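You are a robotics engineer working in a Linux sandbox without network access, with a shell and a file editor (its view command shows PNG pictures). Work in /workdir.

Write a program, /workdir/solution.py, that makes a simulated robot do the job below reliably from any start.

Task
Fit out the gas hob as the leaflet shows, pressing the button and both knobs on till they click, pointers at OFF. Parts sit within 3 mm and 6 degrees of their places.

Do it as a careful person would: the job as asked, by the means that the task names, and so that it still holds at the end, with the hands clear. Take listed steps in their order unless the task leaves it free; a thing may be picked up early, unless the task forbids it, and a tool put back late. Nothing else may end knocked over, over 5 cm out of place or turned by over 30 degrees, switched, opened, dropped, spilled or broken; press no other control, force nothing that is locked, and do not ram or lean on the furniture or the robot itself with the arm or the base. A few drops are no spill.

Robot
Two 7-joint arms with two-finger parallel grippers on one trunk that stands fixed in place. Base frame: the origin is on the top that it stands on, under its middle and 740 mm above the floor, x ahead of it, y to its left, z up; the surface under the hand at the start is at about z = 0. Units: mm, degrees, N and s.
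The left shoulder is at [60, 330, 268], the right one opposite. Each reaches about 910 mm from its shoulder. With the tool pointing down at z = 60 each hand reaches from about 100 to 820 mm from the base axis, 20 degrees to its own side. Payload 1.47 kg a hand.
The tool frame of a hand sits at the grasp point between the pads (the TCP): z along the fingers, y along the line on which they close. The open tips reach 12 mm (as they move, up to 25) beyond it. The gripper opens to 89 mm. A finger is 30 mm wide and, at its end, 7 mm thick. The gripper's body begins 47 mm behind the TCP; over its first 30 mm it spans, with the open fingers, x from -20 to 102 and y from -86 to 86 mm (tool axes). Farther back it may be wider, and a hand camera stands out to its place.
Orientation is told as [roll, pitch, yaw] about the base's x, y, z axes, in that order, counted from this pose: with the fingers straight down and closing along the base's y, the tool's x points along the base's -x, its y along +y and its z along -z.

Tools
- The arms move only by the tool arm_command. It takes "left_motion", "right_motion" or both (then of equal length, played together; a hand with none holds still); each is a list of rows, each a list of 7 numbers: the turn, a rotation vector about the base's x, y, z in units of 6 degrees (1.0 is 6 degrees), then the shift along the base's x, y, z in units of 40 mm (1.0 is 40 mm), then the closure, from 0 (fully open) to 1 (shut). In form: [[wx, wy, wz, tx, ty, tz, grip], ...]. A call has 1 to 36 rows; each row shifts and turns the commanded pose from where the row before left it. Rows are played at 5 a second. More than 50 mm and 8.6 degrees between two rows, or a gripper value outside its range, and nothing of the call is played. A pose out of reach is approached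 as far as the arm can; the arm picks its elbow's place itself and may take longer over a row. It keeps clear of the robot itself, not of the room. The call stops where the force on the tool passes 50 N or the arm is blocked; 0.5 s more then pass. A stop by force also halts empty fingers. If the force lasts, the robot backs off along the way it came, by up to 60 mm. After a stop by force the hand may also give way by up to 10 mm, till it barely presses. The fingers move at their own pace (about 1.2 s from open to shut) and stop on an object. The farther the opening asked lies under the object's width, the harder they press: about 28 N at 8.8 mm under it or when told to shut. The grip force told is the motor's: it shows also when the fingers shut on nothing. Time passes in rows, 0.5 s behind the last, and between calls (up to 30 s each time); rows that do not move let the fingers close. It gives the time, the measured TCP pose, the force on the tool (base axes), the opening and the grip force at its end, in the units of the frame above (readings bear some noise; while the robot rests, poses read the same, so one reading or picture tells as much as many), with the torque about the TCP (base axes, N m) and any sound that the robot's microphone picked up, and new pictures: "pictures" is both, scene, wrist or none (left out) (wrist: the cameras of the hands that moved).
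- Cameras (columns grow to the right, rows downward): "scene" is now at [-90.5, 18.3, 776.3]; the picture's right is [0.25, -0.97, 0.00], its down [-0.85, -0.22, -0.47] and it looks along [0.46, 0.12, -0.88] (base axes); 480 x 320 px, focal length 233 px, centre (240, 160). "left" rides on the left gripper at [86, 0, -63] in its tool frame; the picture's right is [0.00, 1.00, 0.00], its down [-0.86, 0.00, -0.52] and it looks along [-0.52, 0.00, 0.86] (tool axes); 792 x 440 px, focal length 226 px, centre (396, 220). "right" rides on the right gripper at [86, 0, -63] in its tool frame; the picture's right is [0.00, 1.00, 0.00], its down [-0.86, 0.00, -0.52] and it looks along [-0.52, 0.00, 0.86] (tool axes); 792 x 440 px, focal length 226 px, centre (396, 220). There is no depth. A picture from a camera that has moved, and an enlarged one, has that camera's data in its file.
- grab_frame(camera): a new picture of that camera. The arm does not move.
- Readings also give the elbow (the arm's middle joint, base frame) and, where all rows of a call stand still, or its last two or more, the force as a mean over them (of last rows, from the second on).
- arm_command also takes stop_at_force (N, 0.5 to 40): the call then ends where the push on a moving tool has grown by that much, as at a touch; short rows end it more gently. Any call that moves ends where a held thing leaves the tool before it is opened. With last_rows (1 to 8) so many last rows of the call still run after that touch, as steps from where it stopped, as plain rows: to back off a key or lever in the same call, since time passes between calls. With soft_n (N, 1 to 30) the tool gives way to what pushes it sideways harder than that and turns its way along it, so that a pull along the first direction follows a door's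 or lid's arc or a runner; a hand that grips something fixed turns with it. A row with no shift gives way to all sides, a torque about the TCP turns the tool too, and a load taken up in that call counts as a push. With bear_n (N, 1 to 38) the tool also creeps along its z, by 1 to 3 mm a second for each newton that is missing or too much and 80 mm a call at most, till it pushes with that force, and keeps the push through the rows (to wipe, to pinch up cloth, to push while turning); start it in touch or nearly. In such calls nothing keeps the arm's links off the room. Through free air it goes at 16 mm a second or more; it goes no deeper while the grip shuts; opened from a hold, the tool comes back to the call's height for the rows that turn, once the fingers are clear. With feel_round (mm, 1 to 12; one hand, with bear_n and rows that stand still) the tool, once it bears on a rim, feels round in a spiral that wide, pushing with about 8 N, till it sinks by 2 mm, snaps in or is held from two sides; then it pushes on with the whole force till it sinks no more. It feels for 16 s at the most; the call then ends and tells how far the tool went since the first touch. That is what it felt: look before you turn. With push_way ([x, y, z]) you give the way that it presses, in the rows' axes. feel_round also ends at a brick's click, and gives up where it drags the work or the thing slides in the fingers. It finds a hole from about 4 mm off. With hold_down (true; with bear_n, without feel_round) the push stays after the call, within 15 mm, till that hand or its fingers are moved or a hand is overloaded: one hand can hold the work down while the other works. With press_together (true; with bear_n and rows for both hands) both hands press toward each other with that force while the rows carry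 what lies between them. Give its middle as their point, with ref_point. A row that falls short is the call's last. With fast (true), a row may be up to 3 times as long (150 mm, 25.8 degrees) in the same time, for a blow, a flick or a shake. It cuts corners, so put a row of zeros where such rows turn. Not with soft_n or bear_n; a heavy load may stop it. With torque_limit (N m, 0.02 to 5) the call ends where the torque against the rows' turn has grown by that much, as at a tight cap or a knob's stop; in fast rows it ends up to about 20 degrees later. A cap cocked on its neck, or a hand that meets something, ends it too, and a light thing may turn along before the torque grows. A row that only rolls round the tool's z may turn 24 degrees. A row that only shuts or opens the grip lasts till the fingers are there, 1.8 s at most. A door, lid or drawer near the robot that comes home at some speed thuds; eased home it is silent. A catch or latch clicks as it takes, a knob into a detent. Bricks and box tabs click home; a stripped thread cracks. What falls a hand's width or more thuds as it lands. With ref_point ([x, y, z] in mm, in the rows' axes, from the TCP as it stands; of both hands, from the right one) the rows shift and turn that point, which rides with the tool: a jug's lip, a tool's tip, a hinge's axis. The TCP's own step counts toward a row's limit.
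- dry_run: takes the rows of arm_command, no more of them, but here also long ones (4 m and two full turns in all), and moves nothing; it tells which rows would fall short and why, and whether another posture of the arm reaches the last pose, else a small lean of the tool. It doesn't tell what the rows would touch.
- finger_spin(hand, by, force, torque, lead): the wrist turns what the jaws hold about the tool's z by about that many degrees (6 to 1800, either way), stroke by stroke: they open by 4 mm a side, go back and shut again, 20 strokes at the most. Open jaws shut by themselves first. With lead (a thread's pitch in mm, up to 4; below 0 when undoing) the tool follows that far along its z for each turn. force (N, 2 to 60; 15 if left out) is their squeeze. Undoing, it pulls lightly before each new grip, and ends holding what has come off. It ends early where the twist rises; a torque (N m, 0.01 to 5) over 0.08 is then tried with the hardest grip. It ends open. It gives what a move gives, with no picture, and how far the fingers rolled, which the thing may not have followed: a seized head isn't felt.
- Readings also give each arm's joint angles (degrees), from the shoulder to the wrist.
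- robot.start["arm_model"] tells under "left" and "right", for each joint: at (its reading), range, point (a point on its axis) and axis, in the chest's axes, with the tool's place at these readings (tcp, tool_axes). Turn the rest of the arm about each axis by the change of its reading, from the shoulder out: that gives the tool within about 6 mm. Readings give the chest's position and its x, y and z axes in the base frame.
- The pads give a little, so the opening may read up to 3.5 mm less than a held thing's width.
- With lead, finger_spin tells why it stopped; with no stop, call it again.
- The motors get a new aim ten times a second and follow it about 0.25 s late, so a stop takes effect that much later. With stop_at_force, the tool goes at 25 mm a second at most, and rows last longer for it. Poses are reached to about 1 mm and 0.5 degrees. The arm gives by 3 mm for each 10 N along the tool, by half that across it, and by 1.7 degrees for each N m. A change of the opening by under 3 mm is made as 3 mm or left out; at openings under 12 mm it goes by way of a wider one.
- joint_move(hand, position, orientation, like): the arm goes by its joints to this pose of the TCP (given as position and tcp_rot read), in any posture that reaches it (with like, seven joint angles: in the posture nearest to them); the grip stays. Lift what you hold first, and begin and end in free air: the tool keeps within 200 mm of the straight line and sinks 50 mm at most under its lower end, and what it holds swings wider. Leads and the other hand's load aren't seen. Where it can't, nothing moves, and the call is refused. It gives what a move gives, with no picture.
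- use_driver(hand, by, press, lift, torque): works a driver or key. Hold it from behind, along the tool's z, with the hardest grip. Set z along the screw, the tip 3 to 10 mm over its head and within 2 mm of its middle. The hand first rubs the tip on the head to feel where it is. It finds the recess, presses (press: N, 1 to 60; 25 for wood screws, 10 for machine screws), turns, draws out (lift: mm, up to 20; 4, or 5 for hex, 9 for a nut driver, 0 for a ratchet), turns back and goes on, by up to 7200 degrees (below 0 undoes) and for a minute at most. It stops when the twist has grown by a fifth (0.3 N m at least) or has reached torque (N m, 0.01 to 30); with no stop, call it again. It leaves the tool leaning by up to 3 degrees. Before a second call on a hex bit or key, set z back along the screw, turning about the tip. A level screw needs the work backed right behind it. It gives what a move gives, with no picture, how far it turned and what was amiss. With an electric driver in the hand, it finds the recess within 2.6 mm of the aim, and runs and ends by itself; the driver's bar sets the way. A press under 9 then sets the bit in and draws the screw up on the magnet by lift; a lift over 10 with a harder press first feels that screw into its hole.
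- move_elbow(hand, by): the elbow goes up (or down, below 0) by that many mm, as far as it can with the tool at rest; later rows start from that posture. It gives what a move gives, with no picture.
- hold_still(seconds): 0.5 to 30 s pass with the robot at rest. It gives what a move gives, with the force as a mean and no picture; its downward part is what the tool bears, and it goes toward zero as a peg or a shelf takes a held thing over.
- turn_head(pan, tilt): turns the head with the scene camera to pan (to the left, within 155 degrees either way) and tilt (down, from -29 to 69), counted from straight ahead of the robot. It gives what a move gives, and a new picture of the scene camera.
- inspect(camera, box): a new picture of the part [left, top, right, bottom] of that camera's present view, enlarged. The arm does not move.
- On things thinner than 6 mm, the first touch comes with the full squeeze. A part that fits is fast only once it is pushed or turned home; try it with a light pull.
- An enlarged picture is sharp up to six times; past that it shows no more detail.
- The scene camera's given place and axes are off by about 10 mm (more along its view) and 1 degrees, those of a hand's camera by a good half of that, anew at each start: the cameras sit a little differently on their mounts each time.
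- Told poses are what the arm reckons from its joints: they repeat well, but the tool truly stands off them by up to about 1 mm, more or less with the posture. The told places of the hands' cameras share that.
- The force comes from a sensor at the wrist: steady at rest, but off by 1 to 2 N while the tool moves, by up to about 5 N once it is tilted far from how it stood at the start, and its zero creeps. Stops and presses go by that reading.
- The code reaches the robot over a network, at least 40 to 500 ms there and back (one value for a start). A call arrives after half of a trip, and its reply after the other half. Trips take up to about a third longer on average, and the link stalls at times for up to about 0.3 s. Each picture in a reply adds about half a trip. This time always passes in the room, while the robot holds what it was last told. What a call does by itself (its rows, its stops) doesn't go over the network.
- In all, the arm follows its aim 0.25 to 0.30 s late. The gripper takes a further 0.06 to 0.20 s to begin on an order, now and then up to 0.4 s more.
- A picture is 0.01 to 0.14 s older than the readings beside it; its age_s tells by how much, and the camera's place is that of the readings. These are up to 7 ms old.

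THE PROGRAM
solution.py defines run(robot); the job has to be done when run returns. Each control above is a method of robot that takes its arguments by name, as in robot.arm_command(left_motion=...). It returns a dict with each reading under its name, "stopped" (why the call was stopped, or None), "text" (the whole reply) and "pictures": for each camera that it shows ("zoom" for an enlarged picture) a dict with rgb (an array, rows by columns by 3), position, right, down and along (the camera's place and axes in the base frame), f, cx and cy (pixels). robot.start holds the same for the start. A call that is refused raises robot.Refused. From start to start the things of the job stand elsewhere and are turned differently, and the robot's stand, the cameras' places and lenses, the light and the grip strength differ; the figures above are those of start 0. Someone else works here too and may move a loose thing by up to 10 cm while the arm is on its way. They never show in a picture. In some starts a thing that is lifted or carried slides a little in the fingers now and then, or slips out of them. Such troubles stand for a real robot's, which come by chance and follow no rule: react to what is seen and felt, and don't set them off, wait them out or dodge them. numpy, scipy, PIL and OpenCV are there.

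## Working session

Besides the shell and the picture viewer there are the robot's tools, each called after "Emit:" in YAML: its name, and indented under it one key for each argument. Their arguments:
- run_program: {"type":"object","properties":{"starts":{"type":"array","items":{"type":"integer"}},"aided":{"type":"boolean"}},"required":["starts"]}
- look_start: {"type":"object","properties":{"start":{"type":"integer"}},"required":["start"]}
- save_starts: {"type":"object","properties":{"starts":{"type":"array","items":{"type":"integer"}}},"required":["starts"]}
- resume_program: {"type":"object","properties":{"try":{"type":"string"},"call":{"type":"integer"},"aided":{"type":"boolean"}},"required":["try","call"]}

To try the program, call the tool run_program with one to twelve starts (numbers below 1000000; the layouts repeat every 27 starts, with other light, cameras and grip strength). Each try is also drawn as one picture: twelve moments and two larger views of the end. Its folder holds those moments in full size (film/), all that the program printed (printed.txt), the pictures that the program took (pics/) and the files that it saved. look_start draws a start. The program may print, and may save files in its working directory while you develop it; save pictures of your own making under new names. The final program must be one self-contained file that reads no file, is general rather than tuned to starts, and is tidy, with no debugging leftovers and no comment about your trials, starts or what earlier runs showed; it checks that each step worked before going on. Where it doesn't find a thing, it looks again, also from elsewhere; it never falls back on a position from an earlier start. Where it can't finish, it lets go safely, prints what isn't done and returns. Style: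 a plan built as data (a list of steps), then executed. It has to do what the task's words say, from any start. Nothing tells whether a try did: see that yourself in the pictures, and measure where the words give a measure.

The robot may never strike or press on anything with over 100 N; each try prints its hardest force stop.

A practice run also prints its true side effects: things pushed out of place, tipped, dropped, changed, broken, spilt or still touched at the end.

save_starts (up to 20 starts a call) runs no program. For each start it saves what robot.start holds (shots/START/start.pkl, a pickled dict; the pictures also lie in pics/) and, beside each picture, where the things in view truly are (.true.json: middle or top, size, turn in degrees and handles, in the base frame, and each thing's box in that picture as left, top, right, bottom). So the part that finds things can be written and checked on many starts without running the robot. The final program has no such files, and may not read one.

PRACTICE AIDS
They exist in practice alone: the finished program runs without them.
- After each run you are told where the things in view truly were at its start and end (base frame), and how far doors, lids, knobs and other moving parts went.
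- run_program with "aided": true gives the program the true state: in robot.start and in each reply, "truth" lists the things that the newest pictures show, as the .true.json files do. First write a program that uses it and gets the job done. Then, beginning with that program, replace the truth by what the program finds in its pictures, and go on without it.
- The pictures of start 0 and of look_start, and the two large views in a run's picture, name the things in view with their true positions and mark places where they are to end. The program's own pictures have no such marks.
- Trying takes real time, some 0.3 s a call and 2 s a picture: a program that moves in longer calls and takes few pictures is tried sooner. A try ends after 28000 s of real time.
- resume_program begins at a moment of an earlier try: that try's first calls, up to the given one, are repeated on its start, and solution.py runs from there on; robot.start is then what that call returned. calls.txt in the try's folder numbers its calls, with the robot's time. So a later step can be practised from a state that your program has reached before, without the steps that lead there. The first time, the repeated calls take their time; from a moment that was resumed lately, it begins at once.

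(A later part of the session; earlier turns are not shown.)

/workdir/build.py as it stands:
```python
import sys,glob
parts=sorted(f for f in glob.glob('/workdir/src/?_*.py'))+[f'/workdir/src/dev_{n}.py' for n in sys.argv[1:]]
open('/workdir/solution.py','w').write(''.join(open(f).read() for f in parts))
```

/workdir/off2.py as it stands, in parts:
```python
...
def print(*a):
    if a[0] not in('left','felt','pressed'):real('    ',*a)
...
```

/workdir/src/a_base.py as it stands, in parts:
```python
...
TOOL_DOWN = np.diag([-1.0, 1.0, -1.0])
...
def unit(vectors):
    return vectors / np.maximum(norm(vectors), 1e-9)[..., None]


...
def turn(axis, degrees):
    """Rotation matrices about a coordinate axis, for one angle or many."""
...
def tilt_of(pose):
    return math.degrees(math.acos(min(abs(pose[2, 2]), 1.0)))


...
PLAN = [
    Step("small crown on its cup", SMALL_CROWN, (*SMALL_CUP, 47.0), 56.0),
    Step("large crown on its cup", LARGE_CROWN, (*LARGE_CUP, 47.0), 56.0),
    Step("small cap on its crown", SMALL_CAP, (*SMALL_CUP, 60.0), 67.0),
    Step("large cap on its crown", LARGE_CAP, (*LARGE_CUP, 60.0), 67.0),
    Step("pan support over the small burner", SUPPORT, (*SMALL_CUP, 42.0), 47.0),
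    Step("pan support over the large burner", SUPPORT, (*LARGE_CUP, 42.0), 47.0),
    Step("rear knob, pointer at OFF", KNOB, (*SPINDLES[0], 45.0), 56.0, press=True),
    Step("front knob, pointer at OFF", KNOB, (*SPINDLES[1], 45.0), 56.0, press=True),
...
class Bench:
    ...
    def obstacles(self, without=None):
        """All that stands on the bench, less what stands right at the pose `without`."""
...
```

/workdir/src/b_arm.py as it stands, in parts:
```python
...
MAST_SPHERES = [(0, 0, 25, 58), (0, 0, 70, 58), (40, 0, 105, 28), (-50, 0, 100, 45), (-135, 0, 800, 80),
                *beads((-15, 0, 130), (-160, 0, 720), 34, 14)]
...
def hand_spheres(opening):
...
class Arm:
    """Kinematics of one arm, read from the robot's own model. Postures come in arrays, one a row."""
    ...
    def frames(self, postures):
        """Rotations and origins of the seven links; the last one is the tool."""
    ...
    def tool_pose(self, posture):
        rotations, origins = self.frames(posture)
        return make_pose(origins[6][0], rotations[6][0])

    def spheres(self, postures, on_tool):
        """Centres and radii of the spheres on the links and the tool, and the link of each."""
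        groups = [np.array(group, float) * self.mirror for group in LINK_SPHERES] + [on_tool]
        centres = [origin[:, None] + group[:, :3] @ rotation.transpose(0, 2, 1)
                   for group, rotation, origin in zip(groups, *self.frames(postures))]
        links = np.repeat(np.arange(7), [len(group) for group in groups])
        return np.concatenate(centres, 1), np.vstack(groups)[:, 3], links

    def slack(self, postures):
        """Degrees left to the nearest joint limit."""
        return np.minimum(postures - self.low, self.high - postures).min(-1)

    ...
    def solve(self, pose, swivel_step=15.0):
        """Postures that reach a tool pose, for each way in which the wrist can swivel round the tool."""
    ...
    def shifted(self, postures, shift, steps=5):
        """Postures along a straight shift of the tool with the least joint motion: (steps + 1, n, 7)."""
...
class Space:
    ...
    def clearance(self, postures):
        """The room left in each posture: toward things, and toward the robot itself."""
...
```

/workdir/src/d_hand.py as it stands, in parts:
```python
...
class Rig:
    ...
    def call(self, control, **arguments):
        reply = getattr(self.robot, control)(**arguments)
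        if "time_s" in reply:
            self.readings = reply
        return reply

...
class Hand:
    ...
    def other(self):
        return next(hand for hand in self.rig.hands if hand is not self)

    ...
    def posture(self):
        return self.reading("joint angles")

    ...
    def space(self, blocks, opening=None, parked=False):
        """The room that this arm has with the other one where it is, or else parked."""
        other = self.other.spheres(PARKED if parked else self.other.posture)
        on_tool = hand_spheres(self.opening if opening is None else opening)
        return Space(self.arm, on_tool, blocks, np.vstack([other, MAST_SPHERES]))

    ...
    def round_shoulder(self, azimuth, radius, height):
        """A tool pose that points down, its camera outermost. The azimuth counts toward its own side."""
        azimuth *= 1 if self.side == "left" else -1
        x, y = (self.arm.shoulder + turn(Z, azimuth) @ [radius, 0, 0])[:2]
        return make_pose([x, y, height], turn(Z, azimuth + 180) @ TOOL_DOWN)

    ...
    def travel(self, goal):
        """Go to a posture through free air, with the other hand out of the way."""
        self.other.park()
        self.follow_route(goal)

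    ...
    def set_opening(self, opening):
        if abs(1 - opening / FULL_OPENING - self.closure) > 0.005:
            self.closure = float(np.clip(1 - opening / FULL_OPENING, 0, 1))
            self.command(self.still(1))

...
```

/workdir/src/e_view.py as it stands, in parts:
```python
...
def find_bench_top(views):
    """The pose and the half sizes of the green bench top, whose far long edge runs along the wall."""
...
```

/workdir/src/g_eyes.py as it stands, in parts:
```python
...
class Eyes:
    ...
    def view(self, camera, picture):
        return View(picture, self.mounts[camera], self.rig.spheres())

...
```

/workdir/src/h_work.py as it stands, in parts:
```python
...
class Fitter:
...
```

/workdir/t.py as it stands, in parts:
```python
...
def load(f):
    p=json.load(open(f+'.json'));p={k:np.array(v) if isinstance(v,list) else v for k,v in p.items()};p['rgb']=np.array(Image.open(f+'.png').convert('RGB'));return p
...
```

```bash
cd /workdir; for n in 0 6 7 11; do echo "#### $n"; cat runs/017_start$n/out.txt | cut -c1-250 | grep -v '^  File\|^    [a-z~^r]' | sed 's/array//; s/ on its cup//; s/ on its crown//; s/pan support over the//; s/, pointer at OFF//' | tr '\n' '|' | sed 's/|==/\n==/g; s/   */ /g' | cut -c1-900; echo; done
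```

```text
#### 0
top [355. 219.] 92 [798. 421.]|leaflet in top [ -14. -306. 0.] -2 9
== small crown call 49 t 92.6| move left 0 [ 127. -104.] |left small crown 0.2 [ 0.3 -0.1]| seated (([0.3, 1. , 0. ]), 0, 0.0)
== large crown call 67 t 119.0| move left 0 [173. 491.] | REFUSED joint_move {'hand': 'left', 'position': [-337.0, 672.0, 189.0], 'orientation': [12.0, -45.0, 97.0], 'like': [-56.0, -9.0, -81.0, 137.0, 80.0, 9.0, 66.0]} it found no way there; nothing moved| REFUSED joint_move {'hand': 'left', 'position': [43.0, 861.0, 190.0], 'orientation': [16.0, -39.0, 35.0], 'like': [2.0, -4.0, -97.0, 134.0, 63.0, 22.0, 70.0]} it found no way there; nothing moved|left large crown 0.0 [0.3 0. ]| seated (([1.4, 0. , 0. ]), 0, 0.0)
== small cap call 96 t 167.5| move left 0 [ 113. -200.] | SLID [ 0.6 -0.2 1.7] 0 -29.0 -29 46.1|left small cap -1.4 [0.1 0. ]| seated (([ 0.3, -0. , 0. ]), 0, 0.0)
== large cap call 115 t 194.2| move left 0 [315. 646.] |large cap: the fingers did not get hold of the large burner cap| move left 0 [315. 646.] | MOVED [315. 646. 0.] {'name': 'large burner cap', 'centre': [268.0, 628.0, 8.0], 'size': [60.0, 60.0, 16.0], 'yaw': 74.0, 'tilt': 0, 'foot_top_z': [0.0, 16.0]}|left large cap -0.3 [ 0.8 -0.1]| seated (([0.4, 0. , 0. ]), 0, 0.0)
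== small burner call 144 t 234.1| move right 0 [ 399. -222.] |left small burner 0.1 [0.4 0.4]| seated (([ 0.3, -0. , 0. ]), 0, 0.0)
== large burner call 168 t 271.8| move left 0 [492. 572.] |left large burner 0.2 [ 0.6 -0.1]| seated (([0.4, 0. , 0. ]), 0, 0.0)
== rear knob call 192 t 311.3| move right 0 [393. -72.] |left rear knob 9.4 [0.3 0.1]| 213 350.7 arm_command right [380.0, 24.0, 77.5] [0.0, 0.2, -164.2] w 35.7 the right tool went since the first touch: [-1.5, -0.4, -9.8] stopped in row 2 (right hand): it sank and bears again, or is held from two sides; the commanded pose is now th|felt -0.1 [-1.2 -0.1]| seated (([-0.2, -0.3, 0. ]), 0, 0.0)|pressed 20 0.2 None| 220 367.5 arm_command right [380.9, 25.3, 92.4] [0.1, -0.2, -164.1] w 0.0 heard: snap stopped in row 21 (right hand): touch; |pressed 40.0 -0.8 snap
== front knob call 221 t 368.8| move left 0 [149. 568.] |left front knob 8.7 [-0.4 0.7]| 245 413.3 arm_command left [305.8, 23.5, 77.3] [-0.3, 0.8, 136.6] w 36.0 the left tool went since the first touch: [-0.9, 0.4, 0.2] stopped in row 2 (left hand): it sank and bears again, or is held from two sides; the commanded pose is now the mea|felt 0.3 [-1. 0.9]| seated (([-1.2, 0. , 0. ]), 0, 1.0)|pressed 20 0.1 None| 252 428.1 arm_command left [307.6, 22.5, 92.1] [-0.3, 0.0, 136.6] w 0.0 heard: snap stopped in row 19 (left hand): touch; |pressed 40.0 -1.1 snap
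== spark button call 253 t 429.4| move left 0 [ 234. -216.] |left spark button 6.7 [ 0.1 -0.2]| 269 455.4 arm_command left [234.9, 22.5, 74.3] [0.3, 0.4, 120.8] w 22.0 the left tool went since the first touch: [-0.9, 1.0, -7.8] heard: snap stopped in row 2 (left hand): it sank and bears again, or is held from two sides; the commanded pose is|felt -1.2 [-0.6 0.7]| seated (([-1.2, 0.3, -1. ]), 0, 0.0)|pressed 20 -1.2 None|pressed 40.0 -1.3 None|real s 740 cpu 21|

#### 6
top [555. 260.] 40 [813. 427.]|leaflet in top [ 30. -264. 0.] 1 9
== small crown call 50 t 96.2| move left 0 [124. 127.] |left small crown -0.1 [ 0.4 -0.2]| seated (([1.6, 0.4, 0. ]), 0, 0.0)
== large crown call 70 t 124.0| move left 0 [335. 415.] | 80 138.9 joint_move left [449.2, 419.4, 148.4] [-0.1, -0.3, 177.0] w 34.3 stopped (left hand): the held thing left the tool; the commanded pose is now the measured one|large crown: the large burner crown slipped out of the fingers| FOUND [{'name': 'large burner crown', 'centre': [406.0, 444.0, 10.0], 'size': [60.0, 60.0, 20.0], 'yaw': -118.0, 'tilt': 0, 'foot_top_z': [0.0, 20.0]}]| move left 0 [406. 444.] |left large crown -0.4 [ 0.5 -0.1]| seated (([0.1, 0. , 0. ]), 0, 0.0)
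== small cap call 107 t 176.9| move left 0 [249. 324.] | REFUSED joint_move {'hand': 'left', 'position': [561.0, 482.0, 177.0], 'orientation': [34.0, -16.0, -77.0], 'like': [67.0, 13.0, -87.0, 134.0, 73.0, 30.0, 30.0]} it found no way there; nothing moved| REFUSED joint_move {'hand': 'left', 'position': [395.0, 530.0, 84.0], 'orientation': [19.0, 8.0, -105.0], 'like': [77.0, 21.0, -104.0, 154.0, 70.0, 28.0, -14.0]} it found no way there; nothing moved| REFUSED joint_move {'hand': 'left', 'position': [518.0, 442.0, 119.0], 'orientation': [29.0, 4.0, -107.0], 'like': [73.0, 25.0, -89.0, 141.0, 81.0, 35.0, -7.0]} it found no way there; nothing moved| REFUSED joint_move {'hand': 'left', 'position': [424.0, 581.0, 116.0], 'orientation': [26.0, 1.0, -85.0], 'like': [65.0, 17.0, -101.0, 146.0, 70.0, 30.0, 2.0]} it found no way there; nothing moved| REFUSED joint_move {'hand': 'left', 'position'

#### 7
top [ 458. -168.] 140 [785. 409.]|leaflet in top [ -59. -267. 0.] 0 9
== small crown call 52 t 93.5| move right 0 [ 655. -658.] |left small crown 0.1 [0.2 0.1]| seated (([ 0.7, -0.5, 0. ]), 0, 0.0)
== large crown call 77 t 130.6| move right 0 [ 304. -223.] |left large crown 8.2 [-0. 0.2]| 93 151.9 arm_command right [387.6, -436.5, 77.5] [-0.1, -0.4, 157.4] w 60.1 the right tool went since the first touch: [-0.6, 0.1, -8.1] stopped in row 2 (right hand): it sank and bears again, or is held from two sides; the commanded pose is now t|felt -0.4 [-0.6 0.2]| seated (([ 0.2, -0.2, 0. ]), 0, 0.0)
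== small cap call 96 t 154.4| move right 0 [ 725. -501.] |left small cap 0.0 [0.4 0.4]| seated (([0.7, 0.5, 0. ]), 0, 0.0)
== large cap call 116 t 178.3| move right 0 [121. -51.] |left large cap -0.2 [0.6 0.2]| seated (([ 0.2, -0.2, 0. ]), 0, 0.0)
== small burner call 136 t 204.4| move right 0 [343. 177.] |left small burner 0.1 [0.8 0.2]| seated (([ 0.7, -0.5, 0. ]), 0, 0.0)
== large burner call 156 t 232.1| move right 12 [ 832. -328.] |left large burner 0.8 [ 0.1 -0. ]| seated (([0.2, 0.8, 0. ]), 0, 0.0)
== rear knob call 176 t 259.1| move right 0 [236. -80.] |left rear knob 4.2 [1.2 0.6]| 193 300.5 arm_command right [523.9, -137.8, 76.7] [0.4, -1.3, -142.7] w 35.6 the right tool went since the first touch: [0.8, 1.2, 0.1]|felt 0.2 [2. 2.]| seated (([1.4, 0.5, 0. ]), 0, -1.0)| 199 310.7 arm_command right [520.8, -136.7, 92.4] [0.2, -1.7, -142.7] w 0.0 heard: snap stopped in row 18 (right hand): touch; |pressed 20 -0.8 snap
== front knob call 200 t 311.9| move right 0 [ 594. -476.] |left front knob 0.2 [ 0.9 -0.1]| seated (([ 1.3, -0.9, 0. ]), 0, 0.0)|pressed 20 -0.2 None| 222 350.2 arm_command right [581.6, -184.4, 91.6] [0.3, -0.1, -142.0] w 0.0 heard: snap stopped in row 20 (right hand): touch; |pressed 40.0 -1.6 snap
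== spark button call 223 t 351.5| move right 0 [ 635. -439.] |left spark button -0.1 [ 0.7 -0.3]| seated (([ 0.8, -0.6, 0. ]), 0, 0.0)|pressed 20 -0.4 None| 245 388.9 arm_command right [639.2, -226.9, 85.3] [-0.2, 0.2, -172.1] w 0.0 heard: snap|pressed 40.0 -1.9 snap|real s 649 cpu 12|

#### 11
top [494. 301.] 42 [795. 432.]|leaflet in top [ 23. -274. 0.] 1 9
== small crown call 55 t 94.7| move right 0 [ 44. 162.] | 68 116.8 arm_command right [44.4, 161.6, 84.5] [0.1, -0.1, -75.0] w 62.0 right hand out of reach, approached as far as the arm can: row 3 (row 3: the arm would meet the robot's body; short by 19.0 mm and 0.0 degrees)|small crown: the fingers did not get hold of the small burner crown| move right 0 [ 44. 162.] | 73 122.2 arm_command right [44.1, 162.0, 84.4] [0.1, -0.1, -75.0] w 62.0 right hand out of reach, approached as far as the arm can: row 3 (row 3: the arm would meet the robot's body; short by 19.0 mm and 0.0 degrees)|small crown: the fingers did not get hold of the small burner crown| move right 0 [ 44. 162.] | 78 127.6 arm_command right [44.2, 161.9, 84.1] [0.1, -0.1, -75.0] w 62.0 right hand out of reach, approached as far as the arm can: row 3 (row 3: the arm would meet the robot's body; short by 19.0 mm and 0.0 degrees)
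== large crown call 119 t 191.9| move left 0 [458. 503.] |left large crown -0.1 [0.3 0.2]| seated (([0.1, 1.3, 0. ]), 0, 0.0)
== small cap call 137 t 214.7| move left 0 [152. 246.] | 146 227.6 arm_command left [151.9, 246.2, 45.1] [0.0, -0.1, -92.2] w 62.4 left hand out of reach, approached as far as the arm can: row 4 (row 4: the arm would meet the robot's body; short by 3.0 mm and 0.0 degrees)|small cap: the fingers did not get hold of the small burner cap| move left 0 [152. 246.] | 152 234.9 arm_command left [152.1, 245.9, 45.1] [-0.1, 0.0, -92.2] w 62.4 left hand out of reach, approached as far as the arm can: row 4 (row 4: the arm would meet the robot's body; short by 3.0 mm and 0.0 degrees)|small cap: the fingers did not get hold of the small burner cap| move left 0 [152. 246.] | 158 242.0 arm_command left [152.1, 245.8, 45.4] [0.0, -0.1, -92.2] w 62.4 left hand out of reach, approached as far as the arm can: row 4 (row 4: the arm would meet the robot's body; short by 3.0 mm and 0.0 degrees)|small cap: th
== large cap call 189 t 279.1| move left 24 [792. 646.] [646. 500.] | SLID [ 0.3 -2.2 -0.2] 0 -128.0 -130 59.1| move left 0 [646. 500.] |left large cap -0.4 [ 0.6 -0.1]| seated (([0.1, 0.3, 0. ]), 0, 0.0)
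== small burner call 226 t 331.2| move right 0 [315. -1.] |left small burner 0.1 [-0.2 -0.3]| seated (([-0.6, -0.3, 0. ]), 0, 0.0)
== large burner call 253 t 372.1| move left 33 [886. 430.] | SLID [-9.9 -0.8 5.5] 14 -31.0 -31 7.9| SLID [2.3 1.5 0. ] 13 133.0 133 7.9|left large burner -3.1 [ 2.1 -1.1]| seated (([0.1, 0.3, 0. ]), 0, 0.0)
== rear knob call 280 t 414.6| move left 0 [540. 609.] | SLID [ 1.5 -1.8 0.1] 0 -47.0 -47 36.0|left rear knob 9.0 [ 0.2 -0.2]| 299 443.6 arm_command left [553.1, 225.1, 77.8] [0.3, 0.4, 177.9] w 36.0 the left tool went since the first touch: [-1.0, -0.3, -9.1] stopped in row 2 (left hand): it sank and bears again, or is held from two sides; the commanded pose is now the m|felt 0.0 [-0.8 -0.6]| seated (([-0.5, -1.3, 0. ]), 0, -1.0)|pressed 20 0.9 None| 306 458.9 arm_command left [555.5, 226.8, 92.9] [0.2, 0.1, 177.8] w 0.0 heard: snap stopped in row 21 (left hand): touch; |pressed 40.0 -0.3 snap
== front knob call 307 t 460.1| move right 0 [239. 212.] |left front knob 8.6 [-0. -0.5]| 330 499.7 arm_command right [499.2, 174.9, 77.8] [1.3, 0.1, -47.0] w 36.0 the right tool went since the first touch: [-1.1, -1.2, 0.4] stopped in row 2 (right hand): it sank and bears again, or is held from two sides; the commanded pose is now the|felt 0.6 [-1.1 -1.8]| seated (([-1.3, -0.8, 0. ]), 0, 0.0)| 336 510.2 arm_command right [500.7, 177.3, 92.5] [1.2, 0.1, -47.0] w 0.0 heard: snap stopped in row 21 (right hand): touch; |pressed 20 -0.7 snap
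== spark button call 337 t 511.6| move right 0 [135. 116.] |left spark button 6.4 [-0.1 -0.2]| 354 537.9 arm_command right [446.8, 126.6, 75.5] [-0.2, 0.6, -136.9] w 22.1 the right tool went since the first touch: [-1.0, -0.8, -6.4] stopped in row 2 (right hand): it sank and bears again, or is held from two sides; the commanded pose is now |felt 0.3 [-0.8 -0.5]| seated (([-0.7, -0.7, 0. ]), 0, 0.0)|pressed 20 0.3 None| 361 552.8 arm_command right [447.9, 128.6, 86.2] [-0.1, 0.3, -136.9] w 0.0 heard: snap|pressed 40.0 -1.0 snap|real s 850 cpu 34|
```

```bash
cd /workdir && cat > src/dev_dry.py <<'E'


def run(robot):
    import pickle, sys
    sys.stdout = open('out.txt', 'w', buffering=1)
    f = Fitter(robot); b = f.bench; rig = f.rig
    b.top, b.top_half = find_bench_top([f.eyes.view(k, p) for k, p in robot.start['pictures'].items()])
    rnd = np.random.default_rng(int(robot.start['left_position'][0] * 10)); data = []
    for hand in rig.hands:
        for k in range(16):
            for _ in range(200):
                kind = k % 4
                az, r = [(rnd.uniform(-80, 60), 330), (rnd.uniform(-80, 60), 330), (rnd.uniform(-90, -55), rnd.uniform(230, 420)), (rnd.uniform(-75, -60), 520)][kind]
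                pose = hand.round_shoulder(az, r, 330); pose[:3, :3] = turn(Z, rnd.uniform(0, 360)) @ turn(Y, rnd.choice([0, 0, 12, -12, 24])) @ TOOL_DOWN
                Q = hand.arm.solve(pose)
                Q = Q[(np.abs(Q[:, 4]) > 140) if kind == 1 else (np.abs(Q[:, 4]) < 45)]; Q = Q[np.abs(Q[:, 2]) < 45]
                if len(Q): Q = Q[np.min(hand.space(b.obstacles(), parked=True).clearance(Q), 0) > 30]
                if len(Q): break
            else: continue
            try: hand.travel(Q[rnd.integers(len(Q))])
            except Setback as e: print(e); continue
            hand.set_opening(rnd.choice([38, 62, 76]))
            p = hand.pose[:3, 3]
            for j in range(9):
                if kind < 2: goal = hand.arm.shoulder * [1, 1, 0] + unit((p - hand.arm.shoulder) * [1, 1, 0]) @ turn(Z, rnd.uniform(-25, 25)) * 30
                elif kind == 2: goal = np.array([rnd.uniform(-20, 40), rnd.uniform(-60, 60), 0])
                else: goal = hand.other.arm.shoulder * [1, 1, 0] + [rnd.uniform(-30, 60), 0, 0]
                z = rnd.choice([33, 33, 60, 120, 150])
                rows = [[0, 0, 0, 0, 0, (z - p[2]) / 40 / 6, hand.closure]] * 6 + [[0, 0, 0, *((goal - p * [1, 1, 0]) / 40 / 30), hand.closure]] * 30
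                r = robot.dry_run(**{hand.side + '_motion': rows})
                data.append((hand.side, kind, hand.posture, hand.other.posture, hand.opening, rows, r['text']))
                if k < 4 and j == 0: print(r['text'][:700])
    pickle.dump(data, open('dry.pkl', 'wb'))
E
python3 build.py dry; grep -c . runs/017_start6/out.txt; grep REFUSED runs/017_start6/out.txt | cut -c1-200 | tail -4
```

```text
50
   REFUSED joint_move {'hand': 'left', 'position': [181.0, 732.0, 102.0], 'orientation': [24.0, 1.0, -45.0], 'like': [39.0, 11.0, -111.0, 150.0, 62.0, 23.0, 8.0]} it found no way there; nothing moved
   REFUSED joint_move {'hand': 'left', 'position': [514.0, 418.0, 121.0], 'orientation': [17.0, -24.0, -52.0], 'like': [81.0, 13.0, -93.0, 143.0, 72.0, 26.0, 59.0]} it found no way there; nothing move
   REFUSED joint_move {'hand': 'left', 'position': [547.0, 446.0, 152.0], 'orientation': [33.0, -11.0, -87.0], 'like': [68.0, 2.0, -82.0, 139.0, 63.0, 19.0, 26.0]} it found no way there; nothing moved
   REFUSED joint_move {'hand': 'left', 'position': [566.0, 284.0, 170.0], 'orientation': [38.0, -0.0, -124.0], 'like': [69.0, -3.0, -65.0, 139.0, 63.0, 18.0, 4.0]} it found no way there; nothing moved
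```

Emit:
run_program:
  starts: [0,3]
  aided: true

```text
start 0: the program ran to its end; ended at 299 s after 412 calls; force stops 0; side effects: none; picture: runs/018_start0/film.png
truly, at the start (base frame, mm): gas hob middle [306.0, 206.0, 33.0], turned -89.0 degrees; large burner crown middle [173.0, 491.0, 10.0], turned -77.0 degrees; large burner cap middle [315.0, 646.0, 8.0], turned 74.0 degrees; pan support middle [492.0, 572.0, 24.0], turned 42.0 degrees; small burner crown middle [127.0, -104.0, 10.0], turned 141.0 degrees; small burner cap middle [113.0, -200.0, 8.0], turned -56.0 degrees; pan support middle [399.0, -222.0, 24.0], turned 4.0 degrees; hob knob middle [393.0, -72.0, 12.0], turned 6.0 degrees; spark button middle [234.0, -216.0, 9.0], turned 167.0 degrees; gas hob leaflet middle [661.0, 216.0, 133.0], turned -90.0 degrees
truly, at the end (base frame, mm): gas hob middle [306.0, 206.0, 33.0], turned -89.0 degrees; large burner crown middle [173.0, 491.0, 10.0], turned -77.0 degrees; large burner cap middle [315.0, 646.0, 8.0], turned 74.0 degrees; pan support middle [492.0, 572.0, 24.0], turned 42.0 degrees; small burner crown middle [127.0, -104.0, 10.0], turned 141.0 degrees; small burner cap middle [113.0, -200.0, 8.0], turned -56.0 degrees; pan support middle [399.0, -222.0, 24.0], turned 4.0 degrees; hob knob middle [149.0, 568.0, 12.0], turned -68.0 degrees; hob knob middle [393.0, -72.0, 12.0], turned 6.0 degrees; spark button middle [234.0, -216.0, 9.0], turned 167.0 degrees

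start 3: the program ran to its end; ended at 382 s after 409 calls; force stops 0; side effects: none; picture: runs/018_start3/film.png
truly, at the start (base frame, mm): gas hob middle [324.0, 105.0, 33.0], turned -86.0 degrees; large burner cap middle [56.0, 133.0, 8.0], turned 143.0 degrees; pan support middle [487.0, 480.0, 24.0], turned -148.0 degrees; small burner crown middle [93.0, -127.0, 10.0], turned -85.0 degrees; small burner cap middle [218.0, -255.0, 8.0], turned -90.0 degrees; pan support middle [482.0, -246.0, 24.0], turned 110.0 degrees; hob knob middle [156.0, 258.0, 12.0], turned -71.0 degrees; hob knob middle [332.0, -268.0, 12.0], turned -31.0 degrees; spark button middle [239.0, -200.0, 9.0], turned -22.0 degrees; gas hob leaflet middle [659.0, 106.0, 133.0], turned -91.0 degrees
truly, at the end (base frame, mm): gas hob middle [324.0, 105.0, 33.0], turned -86.0 degrees; large burner crown middle [100.0, 460.0, 10.0], turned -64.0 degrees; large burner cap middle [56.0, 133.0, 8.0], turned 143.0 degrees; pan support middle [487.0, 480.0, 24.0], turned -148.0 degrees; small burner crown middle [93.0, -127.0, 10.0], turned -85.0 degrees; small burner cap middle [218.0, -255.0, 8.0], turned -90.0 degrees; pan support middle [482.0, -246.0, 24.0], turned 110.0 degrees; hob knob middle [156.0, 258.0, 12.0], turned -71.0 degrees; hob knob middle [332.0, -268.0, 12.0], turned -31.0 degrees; spark button middle [239.0, -200.0, 9.0], turned -22.0 degrees
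```

```bash
cd /workdir && python3 - <<'E'
import pickle,re,collections
D=sum([pickle.load(open(f'runs/018_start{n}/dry.pkl','rb')) for n in(0,3)],[])
print(len(D));print(D[0][-1][:900]);print(D[20][-1][:500])
print(collections.Counter(re.sub(r'[\d.]+','#',(re.findall(r'\(row \d+: ([^;]*)',d[-1]) or ['ok'])[0]) for d in D))
E
grep -c "no free\|does not get" runs/018_start*/out.txt
```

```text
576
left hand would fall short: row 28, 29, 30, 31, 32, 33, 34, 35, 36 (row 28: the arm would meet the robot's body; short by 7.0 mm and 0.0 degrees; no clear posture reaches the last pose from here)
left hand would fall short: row 20, 21, 22, 23, 24, 25, 26, 27, 28, 29, 30, 31, 32, 33, 34, 35, 36 (row 20: the arm would meet the robot's body; short by 5.0 mm and 0.0 degrees; no clear posture reaches the last pose from here)
Counter({"the arm would meet the robot's body": 384, 'the arm would meet the other arm': 118, 'joint # at its end (# is at the shoulder)': 30, 'joint #, # at its end (# is at the shoulder)': 23, 'ok': 19, 'joint #, #, # at its end (# is at the shoulder)': 2})
runs/018_start0/out.txt:0
runs/018_start3/out.txt:0
```

```bash
cd /workdir && cat > dryan.py <<'E'
import pickle,re,collections,glob
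exec(''.join(open(f).read() for f in sorted(glob.glob('src/?_*.py'))))
st=pickle.load(open('shots/0/start.pkl','rb'));A={h:Arm(st,h) for h in('left','right')}
import os
if not os.path.exists('v/bound.pkl'):
  D=sum([pickle.load(open(f'runs/018_start{n}/dry.pkl','rb')) for n in(0,3)],[]);B=[]
  for h,kind,q,qo,w,rows,txt in D:
    m=re.search(r'\(row (\d+): ([^;]*); short by ([\d.]+) mm',txt)
    n=int(m[1]) if m else 36;short=float(m[3]) if m else 0;why=m[2] if m else 'ok'
    rows=np.array(rows)[:,3:6]*40;a=A[h]
    if n<=6: d=rows[:n].sum(0);q=a.shifted(q,d-unit(d)*short,10)[-1,0]
    else:
        q=a.shifted(q,rows[:6].sum(0),10)[-1,0];d=rows[6:n].sum(0);q=a.shifted(q,d-unit(d)*short,20)[-1,0]
    B.append((h,kind,q,qo,w,why,short))
  pickle.dump(B,open('v/bound.pkl','wb'))
B=pickle.load(open('v/bound.pkl','rb'))
def gaps(h,q,qo,w):
    a=A[h];o=A['left' if h=='right' else 'right'];c,r,l=a.spheres(q,hand_spheres(w));c=c[0];co,ro,lo=o.spheres(qo,hand_spheres(w))
    G={}
    for name,S in(('col',a.column),('own0',np.c_[c,r][l==0]),('own1',np.c_[c,r][l==1]),('mast',np.array(MAST_SPHERES)),('ocol',o.column),('oarm',np.c_[co[0],ro])):
        g=cdist(c,S[:,:3])-r[:,None]-S[:,3];g[l<(4 if name.startswith('own') else 2)]=999;i,j=np.unravel_index(g.argmin(),g.shape);G[name]=(g[i,j],l[i],i-(l<l[i]).sum(),j)
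    return G
if __name__=='__main__':
  C=collections.defaultdict(list)
  for h,kind,q,qo,w,why,short in B:
    G=gaps(h,q,qo,w);k=min(G,key=lambda k:G[k][0])
    C[(why[:5]+why[-5:],k,int(G[k][1]))].append((G[k][0],int(G[k][2]),int(G[k][3]),A[h].slack(q)))
  for k in sorted(C):
    v=np.array(C[k]);print(k,len(v),np.percentile(v[:,0],[0,10,50,90,100]).round(),collections.Counter(map(tuple,v[:,1:3].astype(int).tolist())).most_common(5))
E
python3 dryan.py
```

```text
('jointlder)', 'own0', 4) 2 [-0. -0.  0.  1.  1.] [((1, 1), 2)]
('jointlder)', 'own0', 5) 32 [-8. -7. -2.  6. 15.] [((0, 1), 27), ((1, 1), 5)]
('jointlder)', 'own0', 6) 2 [16. 17. 18. 19. 19.] [((5, 0), 2)]
('jointlder)', 'own1', 5) 18 [-18. -13.  -2.   7.  12.] [((0, 0), 16), ((1, 0), 2)]
('jointlder)', 'own1', 6) 1 [-7. -7. -7. -7. -7.] [((2, 0), 1)]
('okok', 'mast', 6) 19 [-63. -54. -11.  -4.  12.] [((4, 7), 2), ((25, 5), 2), ((12, 6), 2), ((10, 7), 2), ((8, 7), 2)]
('the a body', 'col', 6) 22 [22. 22. 28. 35. 36.] [((12, 1), 5), ((30, 2), 3), ((30, 1), 3), ((12, 2), 3), ((14, 0), 3)]
('the a body', 'mast', 2) 8 [-24. -24.   4.   8.   9.] [((2, 10), 4), ((2, 9), 2), ((2, 8), 1), ((2, 11), 1)]
('the a body', 'mast', 3) 4 [-25. -25. -24. -23. -23.] [((0, 8), 2), ((0, 9), 2)]
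('the a body', 'mast', 5) 6 [-25. -23. -17. -13. -11.] [((0, 11), 4), ((0, 10), 2)]
('the a body', 'mast', 6) 119 [-34. -27. -15.  -4.   2.] [((30, 1), 9), ((30, 2), 8), ((14, 2), 7), ((12, 2), 7), ((4, 2), 6)]
('the a body', 'oarm', 5) 22 [ 2.  5. 14. 20. 21.] [((2, 3), 22)]
('the a body', 'ocol', 6) 4 [17. 17. 19. 20. 21.] [((5, 2), 4)]
('the a body', 'own0', 4) 3 [-0. -0. -0. -0. -0.] [((1, 1), 3)]
('the a body', 'own0', 5) 68 [ 0.  4. 14. 30. 35.] [((2, 1), 45), ((0, 1), 17), ((1, 1), 4), ((3, 1), 2)]
('the a body', 'own0', 6) 51 [13. 17. 20. 26. 28.] [((12, 0), 13), ((2, 1), 11), ((5, 0), 10), ((30, 0), 10), ((0, 1), 4)]
('the a body', 'own1', 4) 9 [-72. -69. -13.  -6.   1.] [((1, 0), 6), ((0, 1), 3)]
('the a body', 'own1', 5) 40 [-32. -19.   1.  18.  28.] [((2, 0), 17), ((0, 0), 11), ((1, 0), 7), ((3, 0), 5)]
('the a body', 'own1', 6) 28 [-39. -25.   2.  21.  24.] [((2, 0), 14), ((1, 0), 7), ((5, 0), 4), ((0, 0), 2), ((3, 0), 1)]
('the ar arm', 'oarm', 5) 115 [-17.  -6.   5.  14.  19.] [((2, 4), 65), ((2, 3), 48), ((2, 2), 2)]
('the ar arm', 'oarm', 6) 3 [3. 3. 4. 4. 4.] [((5, 2), 3)]
```

```bash
cd /workdir && sed -n '108,130p' runs/017_start6/calls.txt | tr '\n' ';'; grep -A12 "small cap" runs/017_start6/out.txt | cut -c1-190 | head -14
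```

```text
108 179.0 s arm_command;109 181.1 s joint_move;110 183.0 s joint_move;111 184.8 s joint_move;112 185.0 s grab_frame;113 186.0 s arm_command;114 187.3 s arm_command;115 189.2 s arm_command;116 191.2 s arm_command;117 193.5 s arm_command;118 193.7 s inspect;119 196.9 s joint_move;== small cap on its crown call 107 t 176.9
   move left 0 [249. 324.]  
   REFUSED joint_move {'hand': 'left', 'position': [561.0, 482.0, 177.0], 'orientation': [34.0, -16.0, -77.0], 'like': [67.0, 13.0, -87.0, 134.0, 73.0, 30.0, 30.0]} it found no way there; no
   REFUSED joint_move {'hand': 'left', 'position': [395.0, 530.0, 84.0], 'orientation': [19.0, 8.0, -105.0], 'like': [77.0, 21.0, -104.0, 154.0, 70.0, 28.0, -14.0]} it found no way there; no
   REFUSED joint_move {'hand': 'left', 'position': [518.0, 442.0, 119.0], 'orientation': [29.0, 4.0, -107.0], 'like': [73.0, 25.0, -89.0, 141.0, 81.0, 35.0, -7.0]} it found no way there; not
   REFUSED joint_move {'hand': 'left', 'position': [424.0, 581.0, 116.0], 'orientation': [26.0, 1.0, -85.0], 'like': [65.0, 17.0, -101.0, 146.0, 70.0, 30.0, 2.0]} it found no way there; noth
   REFUSED joint_move {'hand': 'left', 'position': [181.0, 732.0, 102.0], 'orientation': [24.0, 1.0, -45.0], 'like': [39.0, 11.0, -111.0, 150.0, 62.0, 23.0, 8.0]} it found no way there; noth
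   REFUSED joint_move {'hand': 'left', 'position': [514.0, 418.0, 121.0], 'orientation': [17.0, -24.0, -52.0], 'like': [81.0, 13.0, -93.0, 143.0, 72.0, 26.0, 59.0]} it found no way there; no
   REFUSED joint_move {'hand': 'left', 'position': [547.0, 446.0, 152.0], 'orientation': [33.0, -11.0, -87.0], 'like': [68.0, 2.0, -82.0, 139.0, 63.0, 19.0, 26.0]} it found no way there; not
   REFUSED joint_move {'hand': 'left', 'position': [566.0, 284.0, 170.0], 'orientation': [38.0, -0.0, -124.0], 'like': [69.0, -3.0, -65.0, 139.0, 63.0, 18.0, 4.0]} it found no way there; not
small cap on its crown: the left arm does not get to its goal
Traceback (most recent call last):
  File "solution.py", line 1301, in run
    _run(robot)
```

```bash
cd /workdir && cat > src/dev_t.py <<'E'


def run(robot):
    import pickle
    st = pickle.loads(START); st.update(robot.start); robot.start = st
    f = Fitter(robot); h = f.rig.hands[0]; print(h.posture, h.pose[:3, 3], tilt_of(h.pose))
    def jm(q, like=True):
        q = np.array(q, float); q0 = h.posture; pose = h.arm.tool_pose(q); L = np.linspace(q0, q, 12); P = h.arm.frames(L)[1][6]
        a = Rotation.from_matrix(pose[:3, :3] @ TOOL_DOWN).as_euler("xyz", degrees=True)
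        try: f.rig.call('joint_move', hand='left', position=pose[:3, 3].tolist(), orientation=a.tolist(), like=q.tolist()); r = h.posture.round()
        except robot.Refused as e: r = 'refused'
        print(q.round(), 'z', P[:, 2].round()[::2], r); return not isinstance(r, str)
    q0 = h.posture; g = np.array([67, 13, -87, 134, 73, 30, 30.])
    jm(g)
    for s in np.arange(.2, 1.01, .2): jm(q0 + s * (g - q0))
    jm(q0)
E
python3 - <<'E'
import pickle
st=pickle.load(open('/workdir/shots/6/start.pkl','rb'));st={k:st[k] for k in('arm_model','chest position')}
open('/workdir/src/dev_t.py','a').write(f'START={pickle.dumps(st)!r}\n')
E
python3 build.py t
```

```text
(no output)
```

Emit:
resume_program:
  try: "017_start6"
  call: 119

```text
start 6: the program ran to its end; ended at 203 s after 7 calls; force stops 0; side effects: hob cap small is still touched; picture: runs/019_start6/film.png
truly, at the start (base frame, mm): gas hob middle [523.0, 310.0, 33.0], turned -141.0 degrees; large burner crown middle [335.0, 415.0, 10.0], turned -88.0 degrees; large burner cap middle [722.0, 611.0, 8.0], turned 86.0 degrees; pan support middle [934.0, 402.0, 24.0], turned 137.0 degrees; small burner crown middle [124.0, 127.0, 10.0], turned 108.0 degrees; small burner cap middle [249.0, 324.0, 8.0], turned -118.0 degrees; pan support middle [250.0, -69.0, 24.0], turned -60.0 degrees; hob knob middle [733.0, 274.0, 12.0], turned 137.0 degrees; hob knob middle [266.0, 191.0, 12.0], turned 77.0 degrees; spark button middle [149.0, 356.0, 9.0], turned -70.0 degrees; gas hob leaflet middle [747.0, 76.0, 133.0], turned -139.0 degrees
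truly, at the end (base frame, mm): gas hob middle [523.0, 310.0, 33.0], turned -141.0 degrees; large burner crown middle [628.0, 395.0, 57.0], turned 129.0 degrees; large burner cap middle [722.0, 611.0, 8.0], turned 86.0 degrees; pan support middle [934.0, 402.0, 24.0], turned 137.0 degrees; small burner crown middle [492.0, 284.0, 57.0], turned 158.0 degrees; small burner cap middle [577.0, 472.0, 156.0], turned -126.0 degrees; pan support middle [250.0, -69.0, 24.0], turned -60.0 degrees; hob knob middle [733.0, 274.0, 12.0], turned 137.0 degrees; hob knob middle [266.0, 191.0, 12.0], turned 77.0 degrees; spark button middle [149.0, 356.0, 9.0], turned -70.0 degrees; gas hob leaflet middle [747.0, 76.0, 133.0], turned -139.0 degrees
[ 70.4 -11.2 -69.1 145.6 106.  -11.4  14.9] [482.6 411.9 125.6] 34.65634703035721
[ 67.  13. -87. 134.  73.  30.  30.] z [126. 135. 146. 155. 164. 172.] refused
[ 70.  -6. -73. 143.  99.  -3.  18.] z [126. 127. 129. 131. 133. 135.] [ 73.  -7. -76. 143. 101.  -4.  16.]
[ 69.  -2. -76. 141.  93.   5.  21.] z [135. 138. 140. 143. 145. 147.] [ 57.  -1. -64. 141.  93.   6.  21.]
[ 68.   3. -80. 139.  86.  13.  24.] z [148. 149. 150. 152. 154. 157.] [ 65.   2. -76. 139.  86.  12.  24.]
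[ 68.   8. -83. 136.  80.  22.  27.] z [158. 160. 161. 163. 165. 167.] [ 66.   6. -81. 136.  78.  20.  28.]
[ 67.  13. -87. 134.  73.  30.  30.] z [168. 169. 170. 171. 173. 174.] [ 67.  12. -86. 134.  72.  28.  31.]
[ 70. -11. -69. 146. 106. -11.  15.] z [176. 169. 161. 151. 141. 131.] refused
```

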